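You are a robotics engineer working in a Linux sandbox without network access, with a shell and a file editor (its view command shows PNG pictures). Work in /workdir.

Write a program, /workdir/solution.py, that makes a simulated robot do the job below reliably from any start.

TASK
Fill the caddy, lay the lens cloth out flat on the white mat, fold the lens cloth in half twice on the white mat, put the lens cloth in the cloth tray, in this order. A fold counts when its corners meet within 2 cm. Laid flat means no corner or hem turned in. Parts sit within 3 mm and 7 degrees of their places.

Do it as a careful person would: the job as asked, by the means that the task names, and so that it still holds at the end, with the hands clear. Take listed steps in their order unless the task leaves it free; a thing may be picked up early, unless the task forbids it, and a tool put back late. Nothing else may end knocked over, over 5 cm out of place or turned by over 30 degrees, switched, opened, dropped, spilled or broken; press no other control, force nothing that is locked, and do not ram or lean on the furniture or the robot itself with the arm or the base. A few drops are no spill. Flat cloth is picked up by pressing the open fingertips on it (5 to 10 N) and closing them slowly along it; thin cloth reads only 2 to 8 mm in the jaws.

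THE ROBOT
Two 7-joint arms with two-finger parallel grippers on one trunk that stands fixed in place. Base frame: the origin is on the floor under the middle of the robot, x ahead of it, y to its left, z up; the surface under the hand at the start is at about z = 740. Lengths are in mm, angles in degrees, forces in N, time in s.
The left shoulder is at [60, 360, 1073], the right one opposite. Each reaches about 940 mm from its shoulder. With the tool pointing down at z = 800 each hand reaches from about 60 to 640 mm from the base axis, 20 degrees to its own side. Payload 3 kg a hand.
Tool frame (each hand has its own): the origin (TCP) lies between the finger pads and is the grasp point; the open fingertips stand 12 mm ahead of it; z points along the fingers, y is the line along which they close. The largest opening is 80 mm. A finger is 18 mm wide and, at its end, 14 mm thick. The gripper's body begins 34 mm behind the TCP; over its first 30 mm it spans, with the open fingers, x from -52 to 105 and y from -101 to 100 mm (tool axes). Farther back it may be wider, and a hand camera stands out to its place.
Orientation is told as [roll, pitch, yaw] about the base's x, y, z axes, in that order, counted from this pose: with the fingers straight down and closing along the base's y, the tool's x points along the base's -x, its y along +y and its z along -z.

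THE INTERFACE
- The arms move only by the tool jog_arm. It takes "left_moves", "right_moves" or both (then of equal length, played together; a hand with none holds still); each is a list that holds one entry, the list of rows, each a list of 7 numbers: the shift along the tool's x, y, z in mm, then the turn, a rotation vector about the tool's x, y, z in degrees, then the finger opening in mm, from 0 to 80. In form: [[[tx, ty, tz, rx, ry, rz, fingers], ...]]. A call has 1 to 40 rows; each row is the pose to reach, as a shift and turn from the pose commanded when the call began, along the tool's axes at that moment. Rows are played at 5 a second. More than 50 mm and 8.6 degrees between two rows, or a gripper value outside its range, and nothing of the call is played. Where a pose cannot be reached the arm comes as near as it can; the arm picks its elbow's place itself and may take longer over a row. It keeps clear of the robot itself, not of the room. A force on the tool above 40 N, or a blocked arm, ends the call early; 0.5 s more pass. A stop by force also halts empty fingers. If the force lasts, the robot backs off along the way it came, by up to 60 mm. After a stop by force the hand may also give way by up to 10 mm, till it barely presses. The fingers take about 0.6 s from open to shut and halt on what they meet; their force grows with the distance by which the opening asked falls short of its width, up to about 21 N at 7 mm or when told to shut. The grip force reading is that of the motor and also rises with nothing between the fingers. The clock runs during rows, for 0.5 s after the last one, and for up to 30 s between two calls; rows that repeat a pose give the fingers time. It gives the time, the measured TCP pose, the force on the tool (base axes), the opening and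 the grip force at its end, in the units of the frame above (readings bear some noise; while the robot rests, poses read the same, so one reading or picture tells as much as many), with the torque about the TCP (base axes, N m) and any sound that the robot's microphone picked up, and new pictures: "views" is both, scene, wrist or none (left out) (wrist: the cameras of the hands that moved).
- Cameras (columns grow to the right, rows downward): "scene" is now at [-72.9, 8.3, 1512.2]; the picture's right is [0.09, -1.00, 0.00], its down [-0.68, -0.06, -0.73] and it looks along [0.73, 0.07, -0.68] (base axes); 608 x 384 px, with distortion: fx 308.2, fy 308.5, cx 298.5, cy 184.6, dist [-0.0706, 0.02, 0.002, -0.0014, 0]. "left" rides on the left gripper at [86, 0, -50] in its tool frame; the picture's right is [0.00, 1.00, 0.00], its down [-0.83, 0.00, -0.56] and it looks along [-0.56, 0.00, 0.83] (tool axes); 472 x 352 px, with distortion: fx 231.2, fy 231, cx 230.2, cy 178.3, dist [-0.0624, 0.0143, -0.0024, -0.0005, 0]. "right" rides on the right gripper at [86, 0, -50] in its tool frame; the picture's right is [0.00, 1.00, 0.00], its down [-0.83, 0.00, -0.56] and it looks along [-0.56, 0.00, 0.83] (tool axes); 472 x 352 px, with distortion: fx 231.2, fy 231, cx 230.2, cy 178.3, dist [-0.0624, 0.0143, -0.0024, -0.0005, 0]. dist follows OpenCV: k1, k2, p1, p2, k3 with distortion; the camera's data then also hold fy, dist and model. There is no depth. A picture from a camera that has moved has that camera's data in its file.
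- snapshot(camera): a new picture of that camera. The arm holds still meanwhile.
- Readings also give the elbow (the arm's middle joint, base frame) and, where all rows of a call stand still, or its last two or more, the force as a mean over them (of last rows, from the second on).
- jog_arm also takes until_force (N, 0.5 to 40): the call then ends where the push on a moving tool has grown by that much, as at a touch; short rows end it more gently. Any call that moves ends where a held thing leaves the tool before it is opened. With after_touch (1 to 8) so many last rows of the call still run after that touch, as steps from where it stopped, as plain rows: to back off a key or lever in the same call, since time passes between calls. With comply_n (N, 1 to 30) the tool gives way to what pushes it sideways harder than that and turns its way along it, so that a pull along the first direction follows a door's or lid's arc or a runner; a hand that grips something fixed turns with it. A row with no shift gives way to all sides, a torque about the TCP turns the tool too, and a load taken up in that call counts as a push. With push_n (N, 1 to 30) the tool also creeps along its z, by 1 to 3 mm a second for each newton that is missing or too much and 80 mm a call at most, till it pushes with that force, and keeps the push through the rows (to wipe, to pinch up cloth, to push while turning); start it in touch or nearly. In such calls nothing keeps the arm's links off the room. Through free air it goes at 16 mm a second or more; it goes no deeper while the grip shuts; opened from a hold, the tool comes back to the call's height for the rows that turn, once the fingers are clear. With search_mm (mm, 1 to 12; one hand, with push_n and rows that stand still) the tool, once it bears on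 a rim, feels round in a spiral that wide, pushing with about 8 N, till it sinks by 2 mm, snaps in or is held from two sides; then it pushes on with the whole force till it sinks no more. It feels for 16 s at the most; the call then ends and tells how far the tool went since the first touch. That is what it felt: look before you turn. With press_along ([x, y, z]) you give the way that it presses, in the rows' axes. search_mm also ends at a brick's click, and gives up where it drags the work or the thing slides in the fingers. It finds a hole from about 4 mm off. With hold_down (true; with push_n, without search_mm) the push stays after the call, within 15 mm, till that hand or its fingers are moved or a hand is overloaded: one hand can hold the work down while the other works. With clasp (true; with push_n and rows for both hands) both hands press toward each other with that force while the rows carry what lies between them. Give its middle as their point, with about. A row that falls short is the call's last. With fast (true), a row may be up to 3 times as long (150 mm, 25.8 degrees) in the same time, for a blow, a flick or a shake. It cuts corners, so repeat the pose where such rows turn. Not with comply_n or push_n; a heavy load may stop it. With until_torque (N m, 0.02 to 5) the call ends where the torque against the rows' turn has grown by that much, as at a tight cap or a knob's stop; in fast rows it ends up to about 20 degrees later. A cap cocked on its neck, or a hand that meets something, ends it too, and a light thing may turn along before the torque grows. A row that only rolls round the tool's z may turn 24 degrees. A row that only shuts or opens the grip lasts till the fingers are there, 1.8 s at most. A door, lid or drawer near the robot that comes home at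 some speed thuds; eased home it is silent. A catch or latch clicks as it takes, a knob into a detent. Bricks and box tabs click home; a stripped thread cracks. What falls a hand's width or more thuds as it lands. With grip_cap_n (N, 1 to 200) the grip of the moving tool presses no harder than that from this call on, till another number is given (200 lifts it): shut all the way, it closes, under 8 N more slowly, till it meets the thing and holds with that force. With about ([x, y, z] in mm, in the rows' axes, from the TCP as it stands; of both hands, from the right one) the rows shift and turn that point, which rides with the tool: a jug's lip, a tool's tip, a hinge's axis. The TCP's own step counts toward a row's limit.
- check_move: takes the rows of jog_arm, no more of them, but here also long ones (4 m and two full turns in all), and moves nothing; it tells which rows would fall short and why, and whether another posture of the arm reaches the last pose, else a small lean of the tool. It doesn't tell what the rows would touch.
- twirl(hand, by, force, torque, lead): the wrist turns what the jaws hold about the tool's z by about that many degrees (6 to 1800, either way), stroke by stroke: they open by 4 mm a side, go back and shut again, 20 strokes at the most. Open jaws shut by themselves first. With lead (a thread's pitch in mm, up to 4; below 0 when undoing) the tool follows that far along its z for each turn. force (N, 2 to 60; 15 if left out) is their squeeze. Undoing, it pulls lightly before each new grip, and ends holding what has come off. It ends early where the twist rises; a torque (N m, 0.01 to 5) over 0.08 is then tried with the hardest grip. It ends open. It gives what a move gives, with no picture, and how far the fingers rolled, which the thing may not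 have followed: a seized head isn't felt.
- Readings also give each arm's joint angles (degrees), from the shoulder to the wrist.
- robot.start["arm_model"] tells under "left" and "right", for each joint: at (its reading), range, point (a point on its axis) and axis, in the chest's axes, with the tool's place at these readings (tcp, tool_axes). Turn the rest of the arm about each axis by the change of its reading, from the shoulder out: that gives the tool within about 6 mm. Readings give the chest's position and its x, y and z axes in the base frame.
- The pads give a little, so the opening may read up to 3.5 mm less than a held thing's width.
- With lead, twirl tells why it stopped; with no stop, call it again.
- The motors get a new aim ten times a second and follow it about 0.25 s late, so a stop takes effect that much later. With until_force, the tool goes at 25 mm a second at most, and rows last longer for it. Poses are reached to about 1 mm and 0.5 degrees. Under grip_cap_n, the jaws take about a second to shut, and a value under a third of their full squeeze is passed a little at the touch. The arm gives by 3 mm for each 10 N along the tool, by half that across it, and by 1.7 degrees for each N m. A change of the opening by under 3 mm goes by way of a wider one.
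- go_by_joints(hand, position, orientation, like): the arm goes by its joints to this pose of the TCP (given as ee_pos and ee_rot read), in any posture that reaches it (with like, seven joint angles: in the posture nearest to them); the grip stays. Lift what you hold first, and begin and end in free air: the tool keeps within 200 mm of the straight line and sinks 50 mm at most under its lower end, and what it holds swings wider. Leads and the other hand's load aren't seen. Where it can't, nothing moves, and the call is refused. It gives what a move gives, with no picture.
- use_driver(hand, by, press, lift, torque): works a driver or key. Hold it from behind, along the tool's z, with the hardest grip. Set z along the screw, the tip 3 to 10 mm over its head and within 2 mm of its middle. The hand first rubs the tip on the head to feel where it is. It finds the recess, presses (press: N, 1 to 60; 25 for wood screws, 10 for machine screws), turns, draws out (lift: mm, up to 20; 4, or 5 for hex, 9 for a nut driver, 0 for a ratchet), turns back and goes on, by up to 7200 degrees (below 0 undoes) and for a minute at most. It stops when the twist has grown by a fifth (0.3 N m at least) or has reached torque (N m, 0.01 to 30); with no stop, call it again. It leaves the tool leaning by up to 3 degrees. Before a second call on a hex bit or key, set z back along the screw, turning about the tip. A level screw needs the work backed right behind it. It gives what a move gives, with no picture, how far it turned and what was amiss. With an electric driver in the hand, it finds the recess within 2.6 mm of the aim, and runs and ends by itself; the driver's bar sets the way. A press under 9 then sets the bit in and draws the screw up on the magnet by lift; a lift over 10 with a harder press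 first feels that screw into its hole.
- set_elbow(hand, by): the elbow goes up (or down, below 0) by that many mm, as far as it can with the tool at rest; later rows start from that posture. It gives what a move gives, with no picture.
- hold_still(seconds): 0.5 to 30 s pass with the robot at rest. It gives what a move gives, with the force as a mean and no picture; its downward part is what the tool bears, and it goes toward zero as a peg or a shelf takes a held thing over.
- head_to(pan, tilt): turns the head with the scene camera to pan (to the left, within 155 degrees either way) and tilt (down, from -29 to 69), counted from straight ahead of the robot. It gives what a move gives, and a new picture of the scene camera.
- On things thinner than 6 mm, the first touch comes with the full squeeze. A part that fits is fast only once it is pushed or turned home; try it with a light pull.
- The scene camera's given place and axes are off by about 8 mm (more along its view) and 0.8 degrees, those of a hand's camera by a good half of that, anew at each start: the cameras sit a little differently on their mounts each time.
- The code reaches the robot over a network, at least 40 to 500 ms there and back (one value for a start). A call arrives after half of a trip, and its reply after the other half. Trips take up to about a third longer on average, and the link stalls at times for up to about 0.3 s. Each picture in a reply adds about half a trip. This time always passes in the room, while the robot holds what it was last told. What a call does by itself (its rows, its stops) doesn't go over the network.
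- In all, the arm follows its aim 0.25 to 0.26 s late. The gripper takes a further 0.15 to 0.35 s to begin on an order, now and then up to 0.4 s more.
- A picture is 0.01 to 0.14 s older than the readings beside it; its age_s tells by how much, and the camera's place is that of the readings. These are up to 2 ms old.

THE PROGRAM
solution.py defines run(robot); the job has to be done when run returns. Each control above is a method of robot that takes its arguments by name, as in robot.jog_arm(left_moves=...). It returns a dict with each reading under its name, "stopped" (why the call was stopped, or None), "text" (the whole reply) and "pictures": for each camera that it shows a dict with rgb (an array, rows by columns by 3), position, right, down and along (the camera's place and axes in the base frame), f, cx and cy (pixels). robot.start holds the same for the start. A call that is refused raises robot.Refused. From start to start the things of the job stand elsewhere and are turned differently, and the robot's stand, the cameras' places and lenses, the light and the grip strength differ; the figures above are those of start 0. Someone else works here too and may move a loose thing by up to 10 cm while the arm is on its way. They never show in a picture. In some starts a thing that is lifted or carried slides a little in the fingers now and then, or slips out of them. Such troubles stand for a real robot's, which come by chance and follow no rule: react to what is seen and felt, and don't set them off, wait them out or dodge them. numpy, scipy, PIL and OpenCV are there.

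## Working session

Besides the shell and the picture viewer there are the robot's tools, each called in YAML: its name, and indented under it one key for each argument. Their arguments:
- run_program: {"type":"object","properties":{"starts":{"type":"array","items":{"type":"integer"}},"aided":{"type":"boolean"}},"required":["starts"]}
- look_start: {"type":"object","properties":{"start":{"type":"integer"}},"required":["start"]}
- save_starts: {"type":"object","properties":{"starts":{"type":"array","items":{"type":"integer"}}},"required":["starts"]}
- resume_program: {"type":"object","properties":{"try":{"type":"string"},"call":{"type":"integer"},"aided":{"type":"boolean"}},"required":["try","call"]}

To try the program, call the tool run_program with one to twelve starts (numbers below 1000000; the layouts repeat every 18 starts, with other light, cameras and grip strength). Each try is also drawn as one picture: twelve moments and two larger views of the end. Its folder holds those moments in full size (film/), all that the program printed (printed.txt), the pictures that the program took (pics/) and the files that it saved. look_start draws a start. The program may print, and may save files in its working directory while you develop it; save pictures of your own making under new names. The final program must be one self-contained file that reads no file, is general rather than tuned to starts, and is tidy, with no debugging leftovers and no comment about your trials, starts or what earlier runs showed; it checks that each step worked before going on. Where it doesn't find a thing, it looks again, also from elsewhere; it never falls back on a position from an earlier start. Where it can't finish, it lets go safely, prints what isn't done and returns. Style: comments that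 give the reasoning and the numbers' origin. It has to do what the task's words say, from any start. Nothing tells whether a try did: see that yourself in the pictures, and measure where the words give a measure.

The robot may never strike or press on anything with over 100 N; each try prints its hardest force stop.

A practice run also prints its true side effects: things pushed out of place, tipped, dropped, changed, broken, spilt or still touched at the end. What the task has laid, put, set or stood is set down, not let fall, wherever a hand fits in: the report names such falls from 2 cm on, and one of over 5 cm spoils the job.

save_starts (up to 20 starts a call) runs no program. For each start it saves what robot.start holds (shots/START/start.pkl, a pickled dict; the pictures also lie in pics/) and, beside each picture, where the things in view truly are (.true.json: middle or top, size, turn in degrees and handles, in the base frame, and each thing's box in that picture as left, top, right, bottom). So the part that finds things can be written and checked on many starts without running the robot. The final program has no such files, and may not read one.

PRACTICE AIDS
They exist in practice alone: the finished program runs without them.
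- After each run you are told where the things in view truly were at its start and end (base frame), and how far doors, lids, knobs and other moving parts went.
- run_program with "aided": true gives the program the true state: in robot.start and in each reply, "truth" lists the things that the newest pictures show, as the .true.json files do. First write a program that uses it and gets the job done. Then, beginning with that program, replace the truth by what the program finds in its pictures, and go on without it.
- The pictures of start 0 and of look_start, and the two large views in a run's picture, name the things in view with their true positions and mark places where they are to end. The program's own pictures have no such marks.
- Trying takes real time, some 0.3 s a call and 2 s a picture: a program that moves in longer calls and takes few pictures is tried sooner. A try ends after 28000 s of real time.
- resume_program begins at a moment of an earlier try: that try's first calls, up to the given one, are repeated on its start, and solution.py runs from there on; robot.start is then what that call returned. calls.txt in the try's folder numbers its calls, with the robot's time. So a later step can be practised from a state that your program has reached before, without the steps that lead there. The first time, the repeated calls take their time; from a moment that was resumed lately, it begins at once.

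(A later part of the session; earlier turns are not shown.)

```bash
cd /workdir; cat src/85_fold.py src/99_main.py
```

```text
NEAR_IN, OVER, FAR_LEAN = 7, 12, 14


class Folding(Spreading):
    """Folds the flat cloth twice and puts it in the tray.

    For a fold both hands pinch the middle line and lift it, so that the halves hang side by side and their ends meet
    by their own weight. Then they are laid down together.
    """

    # For laying halves 140 long: how far the fingertips are short of their goal, how high, and how far they trail
    # the hand. Trailing fingers hold the crease as it is going to lie, which keeps the layers in line.
    LAYING = ((180, 156, 22), (180, 124, 22), (120, 91, 22), (25, 31, 8), (0, 8, 0))
    CREASE = 24.0       # the crease comes to lie this far beyond the fingertips

    def __init__(self, bench):
        super().__init__(bench)
        self.tray_hand = "right" if bench.tray.middle[1] < self.mat.middle[1] else "left"
        self.home = None                            # where the tray belongs, while it stands beside the mat
        self.wall = -90 * SIDE[self.tray_hand]      # about the way that its wall on the mat's side faces

    def run(self):
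        try:
            self.work()
        finally:
            self.put_down()
            self.return_tray()

    def work(self):
        """Goes on from how the cloth is seen to lie. A step that has spoilt it leads back to spreading."""
        stages = ((None, self.spread), (self.is_flat, self.fold_first), (self.is_halved, self.fold_second),
                  (self.is_quartered, self.stow), (self.is_stowed, None))
        stage, near = 0, Shape(self.bench.first_views[0])
        near = near.middle if near.found else self.place
        for _ in range(50):
            try:
                shape = self.find(near)
                near = shape.middle
                stage = next((s for s in (stage + 1, stage) if s and stages[s][0](shape)), 0)
                if stages[stage][1] is None:
                    return
                near = stages[stage][1](shape)
            except Mishap:
                near = self.place if self.holding else near
                self.put_down()
        raise Trouble("the cloth would not lie as it should")

    def on_mat(self, shape):
        return self.mat.beyond(shape.rim).max() < 1

    def is_flat(self, shape):
        return (self.on_mat(shape) and shape.is_oblong(272, 292, 0.94) and shape.blunt() < 22
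                and abs(shape.turn - self.mat.turn) < 8 and shape.middle[0] < self.place[0] + 20)

    def is_halved(self, shape):
        return self.on_mat(shape) and shape.is_oblong((130, 268), (154, 292), 0.9) and abs(shape.turn) < 12

    def is_quartered(self, shape):
        return self.on_mat(shape) and shape.is_oblong(130, 158, 0.85) and abs(shape.turn) < 20

    def is_stowed(self, shape):
        return self.bench.tray.beyond(shape.rim).max() < 8 and shape.is_oblong(120, 172, 0.78)

    # ---- folding

    def laying(self, takes, middle, turn, end, way):
        """The stations from the pinch at middle to the end of the laying; the cloth is set square on the way."""
        pivot = lifted(middle, CLOTH_TOP)
        return [{h: shifted(tipped(spun(p, middle, self.mat.turn - turn), pivot, way, trail),
                            *(end - middle - back * way), height) for h, p in takes.items()}
                for back, height, trail in self.LAYING]

    def lay_ridge(self, stations, way):
        """Lifts the pinched line and lays it. The hands move on as they open, which tips the crease over flat."""
        self.lift(HANDS, 50, step=15)
        self.together({h: shifted(self.arms.aim[h], z=115) for h in HANDS}, step=20, rest=2)
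        self.together(stations[0], step=25, turn=4, rest=3)
        self.together(*stations[1:], step=20, turn=4, rest=1)
        self.holding = set()
        steps = ((0, 10), (0, 20), (8, 30), (18, 40), (28, 50), (38, 50), (45, 50), (45, 50))
        self.arms.play({h: [(shifted(p, *(on * way)), opening) for on, opening in steps] for h, p in stations[-1].items()})
        self.lift(HANDS, 100, step=30)

    def fold_first(self, shape):
        """Folds along the line across the table, by a pinch 22 inside either side hem."""
        spans = {h: shape.span(heading(shape.turn), SIDE[h] * (shape.size[1] / 2 - 22)) for h in HANDS}
        middle = shape.at(np.mean(list(spans.values())), 0)
        ends = shape.span(heading(shape.turn + 90))
        takes = {h: self.touching(h, middle + (hem - 22 * SIDE[h]) * heading(shape.turn + 90), [shape.turn - 90 * SIDE[h]])
                 for h, hem in zip(("right", "left"), ends)}
        self.pinch(takes, opening=62)
        # The crease goes 12 inside the mat's near edge, for the far hand's reach in the second fold.
        way = -heading(self.mat.turn)
        end = np.array([self.mat.middle[0] - self.mat.side / 2 + 12 + self.CREASE, self.place[1]])
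        self.lay_ridge(self.laying(takes, middle, shape.turn, end, way), way)
        return end + [CLOTH_SIDE / 4 - self.CREASE, 0]

    def fold_second(self, shape):
        """Folds the strip along the line ahead, with both layers in each hand.

        Fingertips move only the layer that they touch. So one hand pinches on the very crease, where the layers are
        one. At the other end the upper hem is first slid back, and the fingertips then come down on both hems.
        """
        arms, far, near = self.arms, self.near_hand, OTHER[self.near_hand]
        ahead, left = heading(shape.turn), heading(shape.turn + 90)
        way = heading(self.mat.turn + 90) * SIDE[self.tray_hand]        # the crease is to face the tray
        aside = shape.span(left).mean()
        middle, (crease, hem) = shape.at(0, aside), shape.span(ahead, aside)
        # The half that comes to lie below goes the long way round the bend at the fingertips, the more so where the
        # first crease makes the cloth thick. The pinches are set back by half of what it loses.
        near_line, far_line = middle - 3 * way, middle - 6 * way

        # The near hand leans back by 38, camera up, to leave room for the other's palm.
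        def near_at(x):
            return on_edge(near_line + x * ahead, CLOTH_TOP, shape.turn - 180 * SIDE[near], 38 * ahead)

        def far_at(x, lean):
            return on_edge(far_line + x * ahead, CLOTH_TOP, shape.turn - 180 * SIDE[far], -lean * ahead)

        def press(hand, p, slide=0.0):
            arms.go(hand, shifted(p, z=5), step=10, turn=5, rest=1)
            way = [0] * 6 + [*np.linspace(0, slide, 6), slide] * bool(slide)
            self.check(arms.play({hand: [(shifted(arms.aim[hand], *(x * ahead)), 62) for x in way]},
                                 push_n=7, press_along=(-axes(p)[2]).tolist()))

        self.come_down({near: near_at(crease + 6), far: far_at(hem - 9, -2)}, 62, short=5)
        # The crease and the hems are wavy, so each hand takes its aim from close by.
        crease -= layer_edges(self.bench.look(near), near_line + crease * ahead, -ahead)[0].min()
        takes = {near: near_at(crease + NEAR_IN)}
        press(near, takes[near])
        for tries_left in (3, 2, 1, 0):
            lower, upper = hem + layer_edges(self.bench.look(far), far_line + hem * ahead, ahead)
            bare = min(lower - upper)
            log('edges', crease, hem, lower, upper, _DIP[-2:])
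            if bare > OVER + 1 or not tries_left:
                break
            press(far, far_at(upper.min() - 9, -2), bare - OVER - 5)
            self.lift([far], 8)
        takes[far] = far_at(min(upper.max() + OVER, lower.min() - 2), FAR_LEAN)
        press(far, takes[far])
        # Thin cloth gliding into the jaws can read as a thing that has left them. That ends the call and the push,
        # which 2 mm restore.
        down, width = 0, 62
        for _ in range(5):
            openings = [width] * down + [*np.arange(width - 4, 0, -4), 0, 0, 0]
            if arms.play({h: [(shifted(arms.aim[h], z=-down), w) for w in openings] for h in HANDS}):
                break
            down, width = 2, max(arms.width(h) for h in HANDS)
        self.holding = set(HANDS)
        self.check()
        # Ending 15 past the mat's middle, the hems touch down just on the mat.
        for on in sorted(range(-35, 130, 10), key=lambda on: abs(on - 15)):
            end = np.array([middle[0], self.mat.middle[1]]) + on * way
            stations = self.laying(takes, middle, shape.turn, end, way)
            if all(self.fits(h, p) and self.fits(h, shifted(p, *(45 * way))) for s in stations for h, p in s.items()):
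                break
        self.lay_ridge(stations, way)
        return end + (self.CREASE - CLOTH_SIDE / 4) * way

    # ---- to the tray

    TRAIL = 100.0       # the towed cloth turns like a trailer whose axle is this far behind the grip
    BITE = 10.0         # the fingers close this far behind the corner's tip

    def stow(self, shape):
        """Draws the cloth low over the table into the tray, by the corner where both creases meet. All layers are one
        there; any other grip shifts them, and hanging from one hand the cloth would lose its shape.

        That corner ends up at the tray's far side, which is out of reach where the tray stands. So the tray is first
        slid up beside the mat, with its diagonal along the way that the cloth comes.
        """
        hand = self.tray_hand
        tray = self.find_tray(self.bench.tray.middle)
        self.home = self.home or tray
        # 8 clear of the mat, and whole on the table.
        station = self.mat.middle + [-80, SIDE[hand] * ((self.mat.side + TRAY_SIDE * 2 ** 0.5) / 2 + 8)]
        self.slide_tray(station, azimuth(self.closed_corner(shape)[0] - station) + 45 * SIDE[hand])
        tray, shape = self.bench.tray, self.find(shape.middle)
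        if not self.is_quartered(shape):
            return shape.middle
        grip, facing = self.closed_corner(shape)
        self.come_down({hand: on_edge(grip, MAT_TOP + 3, facing - 180 * SIDE[hand], (0, 0))}, 76, short=0)
        # Without pressing: the fingers push both creases inward, and the corner rises between them.
        self.arms.play({hand: [(self.arms.aim[hand], w) for w in [*range(72, 0, -4), 0, 0, 0]]})
        self.holding.add(hand)
        self.check()
        entry = tray.turn + 45 + 90 * round((azimuth(tray.middle - grip) - tray.turn - 45) / 90)
        end = tray.middle + (dist(grip, shape.middle) + 3) * heading(entry)
        self.carry({hand: self.towing(grip, facing, end, entry)}, step=20, turn=6, rest=1)
        self.holding = set()
        self.arms.play({hand: [(self.arms.aim[hand], w) for w in (8, 16, 24, 32, 40, 40)]})
        self.lift([hand], 80)
        return tray.middle

    def closed_corner(self, shape):
        """Where to grip it, and the way that it points."""
        facing = shape.turn + 135 * SIDE[self.tray_hand]
        return shape.corner(heading(facing)) - self.BITE * heading(facing), facing

    def towing(self, grip, facing, end, entry):
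        """Poses along a curve. The hand turns just as the cloth does: a twist would fan the layers out."""
        t = np.linspace(0, 1, 60)[:, None]
        points = grip, grip + 20 * heading(facing), end - 0.6 * dist(grip, end) * heading(entry), end
        curve = sum(k * (1 - t) ** (3 - i) * t ** i * p for i, (k, p) in enumerate(zip((1, 3, 3, 1), points)))
        gone = np.r_[0, np.cumsum(np.linalg.norm(np.diff(curve, axis=0), axis=1))]
        way, axle = [], grip - self.TRAIL * heading(facing)
        for s in np.linspace(0, gone[-1], int(gone[-1] / 14) + 2)[1:]:
            xy = np.array([np.interp(s, gone, c) for c in curve.T])
            axle = xy - self.TRAIL * unit(xy - axle)
            # The corner passes 25 over the rim, and comes down once the cloth's middle is in.
            z = np.interp(gone[-1] - s, (0, 10, 70, 230, 290), TRAY_RIM + np.array([-10, -6, 25, 25, 0]))
            yaw = facing + wrap(azimuth(xy - axle) - facing) - 180 * SIDE[self.tray_hand]
            way.append(on_edge(xy, min(z, MAT_TOP + 6 + s / 2), yaw, (0, 0)))
        return way

    def find_tray(self, near):
        """The tray is loose, so it is looked for anew each time."""
        for offset in ((0, 0), (-100, 120), (-100, -120)):
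            xy = near + offset
            for _ in range(2):
                view = self.view_from_above(self.tray_hand, xy)
                rough = find_tray([view])
                if rough is None:
                    break
                xy, tray = rough.middle, fit_tray(view, rough)
                if tray is not None:
                    self.bench.tray = tray
                    return tray
        raise Trouble("the cloth tray was not found")

    def slide_tray(self, middle, facing):
        """Slides the tray by its wall on the mat's side, till that wall faces this way."""
        arms, hand, side = self.arms, self.tray_hand, SIDE[self.tray_hand]
        for _ in range(3):
            tray = self.bench.tray
            now = self.wall + wrap(tray.turn - self.wall, 90)
            if dist(tray.middle, middle) < 15 and abs(now - facing) < 6:
                return

            # Near the wall's end, for the reach, and high enough to clear a cloth on the floor.
            def holds(at, facing, lean):
                along = facing - 90 * side
                xy = at + (TRAY_SIDE / 2 - 1.5) * heading(facing) + 40 * heading(along)
                return on_edge(xy, TRAY_RIM - 10, along, -lean * heading(along))

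            lean = next((lean for lean in range(0, 39, 2) if all(spare_reach(hand, holds(*place, lean)) > 8
                                                                 for place in ((tray.middle, now), (middle, facing)))), None)
            if lean is None:
                raise Trouble("the cloth tray is out of reach")
            self.come_down({hand: holds(tray.middle, now, lean)}, 20, short=0)
            arms.grip({hand: 0})
            if arms.width(hand) >= self.EMPTY:
                arms.go(hand, *[shifted(holds(tray.middle + share * (middle - tray.middle), now + share * (facing - now),
                                              lean), z=1) for share in np.linspace(0, 1, 12)], step=20, turn=5, rest=1)
                self.wall = facing
            arms.grip({hand: 16}, rows=2)
            self.lift([hand], 60)
            self.find_tray(middle)
        raise Trouble("the cloth tray would not slide")

    def return_tray(self):
        if self.home is not None:
            side = SIDE[self.tray_hand]
            self.slide_tray(self.home.middle, wrap(self.home.turn, 90) - 90 * side)
            self.home = None


def run(robot):
    bench, undone = Bench(robot), "filling the caddy, and all work on the lens cloth"
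    try:
        bench.survey()
        Filling(bench).run()
        undone = "laying out, folding and stowing the lens cloth"
        Folding(bench).run()
    except (Trouble, robot.Refused) as trouble:
        print(f"Not done: {undone} ({trouble}).")
    bench.park(*HANDS)
```

```bash
cd /workdir; cat src/50_bench.py src/60_caddy.py
```

```text
# ------------------------------------------------------------------------------------------ the bench

class Bench:
    """What all steps share: the arms, the cameras, the mat and the tray."""

    def __init__(self, robot):
        self.robot, self.arms = robot, Arms(robot)
        self.mounts = {name: np.zeros(6) for name in (*HANDS, "scene")}
        self.whites = {name: np.full(3, 200.0) for name in self.mounts}
        self.mat, self.tray, self.first_views = None, None, []
        self.obstacles = np.zeros((0, 3))       # points on the filled caddy

    def look(self, name):
        picture = self.robot.snapshot(camera=name)["pictures"][name]
        hand = (self.arms.measured(name), self.arms.width(name)) if name in HANDS else ()
        return View(name, picture, self.mounts, self.whites, *hand)

    def rest_pose(self, hand):
        """Beside the table's front corner, where the arm hides nothing from the head."""
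        return pose((400, 650 * SIDE[hand]), 1050)

    def park(self, *hands):
        self.arms.move({h: [at_height(self.arms.aim[h], max(self.arms.aim[h][2], 950)), self.rest_pose(h)]
                        for h in hands})

    def ground(self, xy):
        return MAT_TOP if self.mat.beyond(xy) < 0 else TABLE

    def survey(self):
        """Finds the mat, and learns from it where the cameras truly sit and how they show white."""
        self.arms.move({h: [(self.rest_pose(h), 80)] for h in HANDS})
        for head in (None, (0, 43), (30, 43), (-30, 43)):
            if head:
                self.robot.head_to(pan=head[0], tilt=head[1])
            scene = self.look("scene")
            from_head = find_mat([scene])
            if from_head is None:
                continue
            views = [scene] + self.mat_views(from_head)
            from_hands = find_mat(views[1:])
            if from_hands is not None:
                for name in self.whites:
                    self.whites[name] = mat_white([v for v in views if v.name == name], from_hands)
                self.mat = calibrate(views, {"scene": from_head, "left": from_hands, "right": from_hands})
                self.tray = find_tray(views)
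                if self.mat is not None and self.tray is not None:
                    self.first_views = views
                    return
            self.park(*HANDS)
        raise Trouble("the white mat and the tray were not found")

    def mat_views(self, mat):
        """Each hand looks at the mat from its side and from the front; the left, which needs the finest aim for
        the caddy, looks across it the other way too."""
        def over(hand, ahead, aside, z, yaw):
            return within_reach(hand, pose(mat.middle + [ahead, aside * SIDE[hand]], z, yaw * SIDE[hand]))

        views = []
        for place in ((-80, 190, 970, -90), (-140, 220, 1000, 0)):
            self.arms.move({h: [over(h, *place)] for h in HANDS}, rest=4)
            views += [self.look(h) for h in HANDS]
        across = over("left", -50, 40, 960, 75 + azimuth(outward("left", mat.middle)))
        self.arms.move({"left": [across], "right": [self.rest_pose("right")]}, rest=4)
        return views + [self.look("left")]


# ----------------------------------------------------------------------------------- filling the caddy

class Grip:
    """Where a held part is in the hand, in the tool's axes."""

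    def __init__(self, part, view):
        tool_axes = axes(view.tool)
        self.part, self.place, self.axes = part, (part.place - view.tool[:3]) @ tool_axes, tool_axes.T @ part.axes
        self.place[1] = 0       # the jaws have centred it
        self.first = (self.place, self.axes, *self.fit(view))

    def placed(self, tool):
        return tool[:3] + axes(tool) @ self.place, axes(tool) @ self.axes

    def plumb(self, near, foot):
        """The pose close to near that stands the part upright with its foot at this place."""
        up = self.placed(near)[1][:, 2]
        upright = swing(unit(up[:2]) * np.degrees(np.arccos(min(up[2], 1)))) @ axes(near)
        return pose_of(foot - upright @ self.place, upright, near[3])

    def fit(self, view):
        """Between flat pads the part can only slide and swing in their plane."""
        tool, tool_axes = view.tool[:3], axes(view.tool)
        ways = np.array([[0, 0, 1, 0, 0, 0], [0, 0, 0, *tool_axes[:, 1]], [*heading(view.tool[3]), 0, 0, 0, 0]])
        _, place, part_axes = nudged([view], self.part, *self.placed(view.tool), ways,
                                     spread((15, 1.5), (20, 2), (6, 1.5)), whole_match, tool)
        for size in (2.0, 0.6):
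            _, place, part_axes = nudged([view], self.part, place, part_axes, ways, spread(*[(size, size / 4)] * 3),
                                         edge_match, tool)
        return (place - tool) @ tool_axes, tool_axes.T @ part_axes

    def update(self, view):
        """Follows a slip. A single fit is soft along the camera's view, so only its change since the grip counts,
        and only where that moves the outline plainly."""
        place, part_axes, fit_place, fit_axes = self.first
        new_place, new_axes = self.fit(view)
        tool, tool_axes = view.tool[:3], axes(view.tool)
        fits = [(tool + tool_axes @ p, tool_axes @ a) for p, a in ((fit_place, fit_axes), (new_place, new_axes))]
        before, after = (view.pixels(self.part.points @ a.T + p) for p, a in fits)
        old, new = (float(whole_match(view, *outline(view, self.part, *fit)[1:])) for fit in fits)
        self.moved = (float(np.linalg.norm(after - before, axis=1).mean()), float(new / old))
        # Another background alone betters the fit by up to 0.4; after a true slip the new fit is twice as good.
        if self.moved[0] > 6 and new > 1.6 * old:
            turn = new_axes @ fit_axes.T
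            self.place, self.axes = new_place + turn @ (place - fit_place), turn @ part_axes


class Filling:
    """Stands the parts in their sockets, one by one."""

    CLEAR = TABLE + 128     # over the tallest thing, the blower in its socket, with 14 to spare
    SURE = 1.1              # right fits match 1.3 to 2.4, fits to the bare table under 0.8
    NEAR = 0.9              # from as near as the grip, a lean of a few degrees costs that much of the match

    def __init__(self, bench):
        self.bench, self.arms = bench, bench.arms
        self.parts, self.hand = make_parts(), "left"
        self.caddy = self.home = None       # home is where the caddy stood at first
        self.caddy_lost = False
        self.width = 0.0                    # of the part, across the planned grip

    def run(self):
        self.find_caddy(self.bench.first_views)
        for index, part in enumerate(self.parts):
            if not self.seated(index):
                self.seek(part, self.bench.first_views, fallen=False)
        tries = np.zeros(len(self.parts), int)
        while not self.filled():
            # A lost part is looked for at once. One that has fallen or gives trouble waits for the others, which
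            # leaves more room round it.
            _, index = min((-1 if part.place is None else tries[i] // 3 + part.lying, i)
                           for i, part in enumerate(self.parts) if not self.seated(i))
            tries[index] += 1
            if tries[index] > 20:
                raise Trouble(f"the {self.parts[index].name} is not in the caddy")
            if self.parts[index].place is None:
                self.search(index)
            elif self.parts[index].lying:
                self.stand_up(self.parts[index])
            else:
                self.transfer(index)
            if self.filled():
                self.find_caddy([], self.caddy)
        self.bench.obstacles = self.obstacles(None)

    def filled(self):
        return all(self.seated(i) for i in range(len(self.parts)))

    # ---- looking

    def above(self, p):
        """The pose raised till fingertips and palm pass over everything on the table."""
        return shifted(p, z=self.CLEAR - min(p[2] - TIP, palm_height(p)))

    def travel(self, goal, opening):
        here = self.arms.aim[self.hand]
        self.arms.go(self.hand, at_height(here, max(here[2], self.above(here)[2])), (goal, opening), rest=3)

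    def look_at(self, xy, yaw=0.0, z=905.0):
        """A picture with xy in its middle, where the camera's axis meets things 25 tall."""
        back = 0.675 * (z + 50 - TABLE - 25) - 86
        self.travel(within_reach(self.hand, pose(xy - back * heading(yaw), z, yaw)), 80)
        return self.bench.look(self.hand)

    def sweep(self):
        """Pictures of the table round the caddy and the mat, for when a thing is not where it was."""
        aside = SIDE[self.hand] * np.array([0, 1.0])
        middle = self.bench.mat.middle + [-60, 0]
        for offset, yaw in ((300, 0), (100, -40), (500, 30), (300, -90), (-150, -30)):
            yield self.look_at(middle + offset * aside, yaw * SIDE[self.hand], 1000)

    def find_caddy(self, views, near=None):
        """Measures the caddy from above and sees which parts stand in it."""
        views = list(views)
        for extra in itertools.chain([None], self.sweep()):
            views += [extra] if extra else []
            rough = find_caddy(views, self.bench.mat) if views else near
            if rough is None:
                continue
            view = self.look_at(rough.middle, z=925)
            inside = [self.seated(i) for i in range(len(self.parts))]
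            hiding = [s for i, p in enumerate(self.parts) if inside[i]
                      for s in p.solids(lifted(rough.socket(i), Caddy.FLOOR), turned(np.eye(3), rough.turn).T)]
            caddy = self.measure_caddy(view, rough, 6 if rough is near else 18, hiding)
            if caddy is None:
                continue
            self.caddy, self.home = caddy, caddy.middle if self.home is None or rough is not near else self.home
            for index, part in enumerate(self.parts):
                if self.confirm(index, view):
                    part.place, part.axes = self.seat(index)
                elif inside[index]:
                    part.place = None
            return
        raise Trouble("the caddy was not found")

    def measure_caddy(self, view, rough, span, hiding):
        """The rims stand out by 0.11 to 0.19 where the fit is right, and by under 0.07 elsewhere. Parts in the
        caddy hide and shade them, but then these show that it has stayed. None if it is not there."""
        caddy, contrast = fit_caddy(view, rough, span, hiding)
        self.found = contrast
        if contrast > 0.085:
            return caddy
        stayed = any(self.seated(i) and self.confirm(i, view) for i in range(len(self.parts)))
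        return self.caddy if stayed else None

    def ground(self, xy):
        return Caddy.RIM if self.caddy.covers(xy) else self.bench.ground(xy)

    def seek(self, part, views, fallen=True):
        """Looks for the part in these pictures, and notes where it is. Gives the match, or 0."""
        best = (self.SURE, None, None)
        for lying in (False, True)[:1 + fallen]:
            for spot in mark_spots(views, part, lying, self.bench.tray)[:4]:
                seeing = [v for v in views if v.tool is not None
                          and sample(v.mask("clear"), v.pixels(lifted([spot], TABLE + 30)))[0] > 0.5]
                seeing = sorted(seeing, key=lambda v: dist(v.place[:2], spot))[:2]
                for view, ground in itertools.product(seeing, {self.ground(spot), self.bench.ground(spot)}):
                    match, place, part_axes = fit_part(view, part, spot, ground, lying, span=18)
                    # Standing and lying can look alike from one side, but not from two.
                    if fallen and match > best[0]:
                        match = np.mean([match_at(v, part, place, part_axes) for v in seeing])
                    if match > best[0] and not self.taken(part, place + part_axes[:, 2] * part.mark_height):
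                        best = (match, place, part_axes)
        if best[1] is None:
            return 0.0
        _, part.place, part.axes = best
        return best[0]

    def taken(self, part, place):
        """Whether a find is only another part that is known to stand there."""
        return any(p is not part and p.place is not None and dist(p.place[:2], place[:2]) < 24 for p in self.parts)

    def search(self, index):
        """Looks at the part's socket, under the hand and round the table, and makes sure of a find from two sides."""
        part, here = self.parts[index], self.arms.aim[self.hand][:2]
        match, part.place, part.axes = fit_leaning(self.two_views(self.caddy.socket(index)), part, *self.seat(index))
        if match > 1.25 and not self.taken(part, part.place + part.axes[:, 2] * part.mark_height):
            if part.lean < 4 and part.place[2] < Caddy.FLOOR + 3:
                part.place, part.axes = self.seat(index)
            return
        for view in itertools.chain((self.look_at(here, z=980) for _ in range(1)), self.sweep()):
            if self.seek(part, [view]):
                views = self.two_views(part.place + part.axes[:, 2] * part.height / 2)
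                if self.seek(part, views) > 1.25:
                    if part.lying:
                        part.place, part.axes = fit_propped(views, part)
                    return
        part.place = None
        raise Trouble(f"the {part.name} was not found")

    def two_views(self, point):
        return [self.look_at(point[:2], azimuth(outward(self.hand, point)) + turn, 920) for turn in (-50, 40)]

    def refit(self, part, view, span=12.0):
        """Fits the part anew near where it was, and gives the match."""
        mark = (part.place + part.mark_height * part.axes[:, 2])[:2]
        match, place, part_axes = fit_part(view, part, mark, self.ground(mark), part.lying, span)
        if match > self.SURE:
            part.place, part.axes = place, part_axes
        return match

    def review(self, view):
        """Brings the places of all loose parts up to date: one that has moved must not get in the hand's way.
        Gives those that the picture should show and does not."""
        loose = [p for i, p in enumerate(self.parts) if p.place is not None and not self.seated(i) and p.level]
        shown = [p for p in loose if sample(view.mask("clear"), view.pixels(p.skin()[::5])).mean() > 0.8]
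        return [p for p in shown if not self.still_there(p, view) and self.seek(p, [view], p.lying) < 1.25]

    def still_there(self, part, view):
        """A weak match, as of a white cap against the mat, will do if it has the part where it was."""
        before, match = part.place, self.refit(part, view)
        return match > (self.SURE if dist(part.place, before) < 5 else 1.25)

    def seated(self, index):
        part = self.parts[index]
        return (part.place is not None and part.upright and self.caddy is not None and dist(part.place[:2], self.caddy.socket(index)) < 3
                and abs(part.place[2] - Caddy.FLOOR) < 3)

    def confirm(self, index, view):
        """Tells whether the picture shows the part down in its socket, rather than on the rim or not at all."""
        part, (socket, upright) = self.parts[index], self.seat(index)
        down, up = (nudged([view], part, socket + [0, 0, z], upright, np.eye(6)[:3], spread((1, 1), (1, 1), (2, 1)),
                           whole_match, socket) for z in (0, Caddy.RIM - Caddy.FLOOR))
        self.verdict = (down[0], up[0])
        # A part in its socket matches 1.3 to 1.9, an empty socket under 0.75.
        return down[0] > max(up[0], 0.95)

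    # ---- planning

    def obstacles(self, part):
        return np.concatenate([self.caddy.skin()] + [p.skin() for p in self.parts
                                                     if p is not part and p.place is not None])

    def worth(self, p, opening, obstacles):
        """How good a gripping pose is: room round the hand first, then reach. Below 0 it will not do."""
        near = obstacles[np.linalg.norm(obstacles[:, :2] - p[:2], axis=1) < 190]
        gaps = [hand_gap(shifted(p, z=z), opening, near) for z in (0, 15, 30, 50)] if len(near) else []
        gap, reach = min(gaps + [palm_height(p) - MAT_TOP]), spare_reach(self.hand, p)
        gap = min(gap, WORK_AREA[1][0] - palm_corners(p)[:, 0].max())
        if gap < 2 or reach < 6 or yaw_room(self.hand, p) < 0:
            return min(gap - 2, reach - 6, yaw_room(self.hand, p)) - 50
        return min(gap, 12) + min(reach, 30) / 4

    def plan(self, index):
        """Gives the pose and the opening for taking the part, and notes the pose for setting it down.

        The hand may lean about the line along which it closes, by the same angle in both; the part stays upright.
        """
        part, obstacles = self.parts[index], self.obstacles(self.parts[index])

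        def best(foot, askew, yaws, lean, opening, near_yaw):
            poses = [tipped(pose(foot, foot[2] + part.grip, yaw, lean * heading(yaw)), foot, unit(part.axes[:2, 2]), askew)
                     for yaw in yaws]
            return max(((self.worth(p, opening, obstacles) - 0.01 * abs(p[3] - near_yaw), p) for p in poses),
                       key=lambda c: c[0])

        any_yaw, both_ends = np.arange(-225, 226, 15), np.array([-360, -180, 0, 180])
        plans = []
        for (across, width), lean in itertools.product(zip((0, 90), part.widths), (0, 10, 20, 30, -10, -20)):
            put_yaws, take_yaws = (any_yaw if part.is_round else turn + across + both_ends
                                   for turn in (self.caddy.turn, azimuth(part.axes[:, 0])))
            put_worth, put = best(self.seat(index)[0], 0, put_yaws, lean, width + 10, 0)
            for room in (18, 10):
                take_worth, take = best(part.place, part.lean, take_yaws, lean, width + room, put[3])
                # A plain, wide-open grip on the broad faces is worth a few mm of room.
                plain = 0.3 * room - 0.15 * abs(lean) - 0.1 * across
                plans.append((put_worth + take_worth + plain, take, put, width + room, width))
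        _, take, self.put, opening, self.width = max(plans, key=lambda p: p[0])
        return take, opening

    def route(self, part, take, put):
        """The way for carrying: as low as clears all things, round them if need be, so that little can come of a
        slip. It leaves 17 under the foot, since a part may slide that far down in the fingers."""
        obstacles, radius = self.obstacles(part), np.linalg.norm(part.points[:, :2], axis=1).max()
        detours = [(0, 0)] + list(itertools.product((-70, -130), (0, -70, 70)))
        for foot, detour in itertools.product(np.arange(Caddy.RIM + 18, self.CLEAR + 12, 12), detours):
            start, end = (at_height(p, foot + part.grip) for p in (take, put))
            via = shifted(end, *detour)
            via[3:] += (start - end)[3:] * dist(via[:2], end[:2]) / (dist(via[:2], end[:2]) + dist(via[:2], start[:2]))
            way = np.concatenate([np.linspace(start, via, 16), np.linspace(via, end, 8)])
            tall = obstacles[obstacles[:, 2] > foot - 17, :2]
            gaps = np.array([(hand_gap(p, self.width, obstacles),
                              np.linalg.norm(tall - p[:2], axis=1).min(initial=99) - radius) for p in way])
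            if np.all(gaps.min(0) >= np.minimum(10, gaps[[0, -1]].min(0) - 1)):
                break
        return [start, via, end]

    def free_spot(self, part, poses_at):
        """The best of the poses that poses_at gives for spots on the mat."""
        obstacles = self.obstacles(part)
        spots = self.bench.mat.middle + spread((60, 60), (60, 60)) + [-30, 40 * SIDE[self.hand]]
        return max((p for xy in spots for p in poses_at(xy)), key=lambda p: self.worth(p, 80, obstacles)
                   + min(np.linalg.norm(obstacles[:, :2] - p[:2], axis=1).min(), 130) / 10)

    # ---- doing

    def approach(self, part, plan):
        """Brings the open hand down round the part. plan gives the pose for that and the opening, from the part's
        place as last seen. Tells whether the part is there as planned."""
        arms, hand, upright = self.arms, self.hand, part.upright
        # The part may have been moved meanwhile, so the aim is taken from straight above it.
        for attempt in range(5):
            take, opening = plan()
            if attempt and dist(arms.aim[hand][:2], take[:2]) < 15 and dist(arms.aim[hand][3:], take[3:]) < 12:
                break
            self.travel(self.above(take), opening)
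            if part in self.review(self.bench.look(hand)) or part.upright != upright:
                part.place = None
                return False
        before = shifted(take, *(45 * (np.array([0, 0, 1]) if part.lying else part.axes[:, 2])))
        arms.go(hand, (self.above(before), opening), before, step=25)
        if not arms.go(hand, take, step=5, rest=3, until_force=8):
            self.let_go(part, opening)
            return False
        seen = part.place
        if upright and (self.refit(part, self.bench.look(hand), 6) < self.NEAR or dist(part.place, seen) > 5):
            self.let_go(part, opening)
            return False
        take[:2] += (part.place - seen)[:2]
        if dist(arms.measured(hand)[:2], take[:2]) > 1.5:
            arms.trim(hand, take)
        arms.grip({hand: 0}, rows=2)
        if not self.holds():
            self.let_go(part, opening)
        return part.place is not None

    def let_go(self, part, opening):
        """Opens the hand and raises it. Where the part is now has to be seen anew."""
        self.arms.grip({self.hand: opening}, rows=2)
        here = self.arms.aim[self.hand]
        self.arms.go(self.hand, at_height(here, max(here[2], self.above(here)[2])), step=30, rest=2)
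        part.place = None

    def transfer(self, index):
        """One try at taking the part to its socket. Whatever comes of it, the hand ends empty."""
        part, arms, hand = self.parts[index], self.arms, self.hand
        if not self.approach(part, lambda: self.plan(index)):
            return
        grip, take = Grip(part, self.bench.look(hand)), arms.aim[hand]
        way = self.route(part, take, self.put)
        if not part.upright:
            way.insert(0, shifted(take, *(16 * part.axes[:, 2])))
        way.append(at_height(way[-1], Caddy.RIM + 18 + part.grip))
        seated = arms.go(hand, *way, step=30, rest=3) and self.holds() and self.insert(index, grip)
        if not seated and self.holds():
            arms.go(hand, *way[::-1], at_height(take, take[2] + 20), step=25)
            arms.go(hand, shifted(take, z=-4), step=4, until_force=3)
        self.let_go(part, self.width + 10)
        if seated and self.confirm(index, self.bench.look(hand)):
            part.place, part.axes = self.seat(index)
        if self.caddy_lost:
            self.caddy_lost = False
            self.find_caddy([], self.caddy)

    def stand_up(self, part):
        """One try at standing a fallen part on a free spot of the mat.

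        The hand takes it leaning 21 degrees toward the foot and swings on by 90; in both poses the palm just clears
        the table. Where that first pose can't be had, the part is only laid down a better way round.
        """
        arms, hand, height = self.arms, self.hand, 46.0

        def plan():
            skin = (part.skin() - part.place) @ part.axes
            across = skin[abs(skin[:, 2] - height) < 9] @ part.axes.T[:, :2] @ left_of(part.axes[:2, 2])
            self.width, spot = np.ptp(across), part.place + height * part.axes[:, 2]
            opening, footward = min(self.width + 22, 80), azimuth(-part.axes[:2, 2])
            low = max(spot[2], self.ground(spot) + 16)
            poses = [within_reach(hand, pose(spot, low, footward + turn)) for turn in (-360, -180, 0, 180)]
            poses += [pose(spot, low, footward + turn, 21 * heading(footward)) for turn in (-360, 0)]
            worths = np.array([self.worth(p, opening, self.obstacles(part)) for p in poses])
            worths[4:] += 30 if part.level else -999
            self.standing = worths.argmax() > 3
            return poses[worths.argmax()], opening

        if not self.approach(part, plan):
            return
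        take = arms.aim[hand]

        def poses_at(xy):
            out = azimuth(outward(hand, xy))
            if self.standing:
                return [pose(xy, MAT_TOP + height, yaw, -69 * heading(yaw))
                        for yaw in out - SIDE[hand] * np.array([175, 150, 125])]
            return [pose(xy, take[2] - self.ground(take) + MAT_TOP, out + turn, turned(take[4:], out + turn - take[3]))
                    for turn in SIDE[hand] * np.array([45, -135])]

        put = self.free_spot(part, poses_at)
        level = pose(put, 0, put[3], turned(take[4:], put[3] - take[3]))
        if arms.go(hand, self.above(take), self.above(level), self.above(put), shifted(put, z=18), step=30):
            arms.go(hand, shifted(put, z=-6), step=3, until_force=2.5)
        opening = min(self.width + 22, 80)
        arms.grip({hand: opening}, rows=2)
        if self.standing:
            # Back along the fingers first, or the palm would catch the part's top.
            back = shifted(arms.aim[hand], *(-45 * axes(put)[:, 2]))
            arms.go(hand, back, self.above(back), self.above(pose(put, 0, put[3])), step=30)
        self.let_go(part, opening)

    def holds(self):
        # The pads give by up to 3.5.
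        return self.width - 6 < self.arms.width(self.hand) < self.width + 4

    def insert(self, index, grip):
        """Lowers the held part into its socket. Tells whether it stands on the socket's floor.

        The sockets leave 1 mm a side, no more than the arm's own play. So the foot goes in tilted, with its low
        edge well inside the rim; the slanting edge then centres it as a chamfer would.
        """
        part, arms, hand = self.parts[index], self.arms, self.hand
        self.note = []
        for tilt, inside, press in ((13, 3.0, 0.3), (15, 4.0, 1.5), (15, 5.0, 3.0)):
            view = self.bench.look(hand)
            grip.update(view)
            hiding = part.solids(*grip.placed(view.tool))
            hiding += [s for i, p in enumerate(self.parts) if self.seated(i) for s in p.solids(p.place, p.axes)]
            caddy = self.measure_caddy(view, self.caddy, 6, hiding)
            if caddy is None:
                self.caddy_lost = True
                return False
            self.move_caddy(caddy)
            socket, clear = lifted(self.caddy.socket(index), Caddy.RIM), arms.aim[hand]
            level = grip.plumb(clear, socket)
            if not part.is_round:
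                level[3] += wrap(self.caddy.turn - azimuth(grip.placed(level)[1][:, 0]), 180)
                level = grip.plumb(level, socket)
            toward, edge, dip = self.entry(part, grip, level, tilt)

            def stage(back, depth, angle):
                # The tilted flank overhangs the foot's edge; back counts from the flank at the rim's height.
                back += max(depth, 0) * np.tan(np.radians(angle))
                return shifted(tipped(level, edge, toward, angle), *(-back * toward), -depth)

            deep = Caddy.RIM - Caddy.FLOOR
            arms.go(hand, stage(inside, -10, tilt), stage(inside, -3, tilt), step=8, turn=5, rest=1)
            arms.go(hand, stage(inside, 1.5, tilt), stage(-press, 2.5, tilt), stage(-press, dip + 1.5, tilt),
                    stage(-press, dip + 3, 0), stage(0, deep + 4, 0), step=2, turn=2, until_force=7)
            self.note.append((self.found, self.caddy.middle, toward, arms.measured(hand)[2] - level[2] + deep))
            if not self.holds():
                return False
            # After a slide in the fingers the floor comes that much earlier than reckoned, but the rim comes 15.
            if arms.measured(hand)[2] < level[2] - deep + 5:
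                return True
            arms.go(hand, shifted(arms.aim[hand], z=12), clear, step=8, turn=5, rest=3)
        return False

    def entry(self, part, grip, level, tilt):
        """The way to tilt the part that leaves most room: that direction, the foot's lowest point, and how deep
        this gets before the foot's sides meet the rim. A box goes in corner first."""
        obstacles, (place, part_axes) = self.obstacles(part), grip.placed(level)
        foot = part.points[part.points[:, 2] == 0] @ part_axes.T + place
        tall = obstacles[obstacles[:, 2] > Caddy.RIM + 5]

        def room(toward):
            p = tipped(level, foot[np.argmax(foot[:, :2] @ toward)], toward, tilt)
            beside = cdist(part.skin(*grip.placed(p))[::3], tall[::3]).min() if len(tall) else 10
            # The foot may nudge the caddy a little that way, which had best be toward where it stood.
            homeward = np.clip(toward @ (self.home - self.caddy.middle), -2, 2)
            # The part can swing between the pads, but has to follow a tilt across them.
            across = abs(toward @ axes(level)[:2, 1])
            return self.worth(p, self.width, obstacles) + min(beside, 10) + 1.5 * homeward + 8 * across

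        toward = max(heading(level[3] + (np.arange(0, 360, 30) if part.is_round else np.arange(45, 360, 90))).T,
                     key=room)
        dip = np.sin(np.radians(tilt)) * np.abs(part.points[part.points[:, 2] == 0, 1]).max()
        return toward, foot[np.argmax(foot[:, :2] @ toward)], dip

    def move_caddy(self, caddy):
        """Notes the caddy's new place; what stands in it has gone along."""
        inside = [i for i in range(len(self.parts)) if self.seated(i)]
        self.caddy = caddy
        for i in inside:
            self.parts[i].place, self.parts[i].axes = self.seat(i)

    def seat(self, index):
        return lifted(self.caddy.socket(index), Caddy.FLOOR), turned(np.eye(3), self.caddy.turn).T
```

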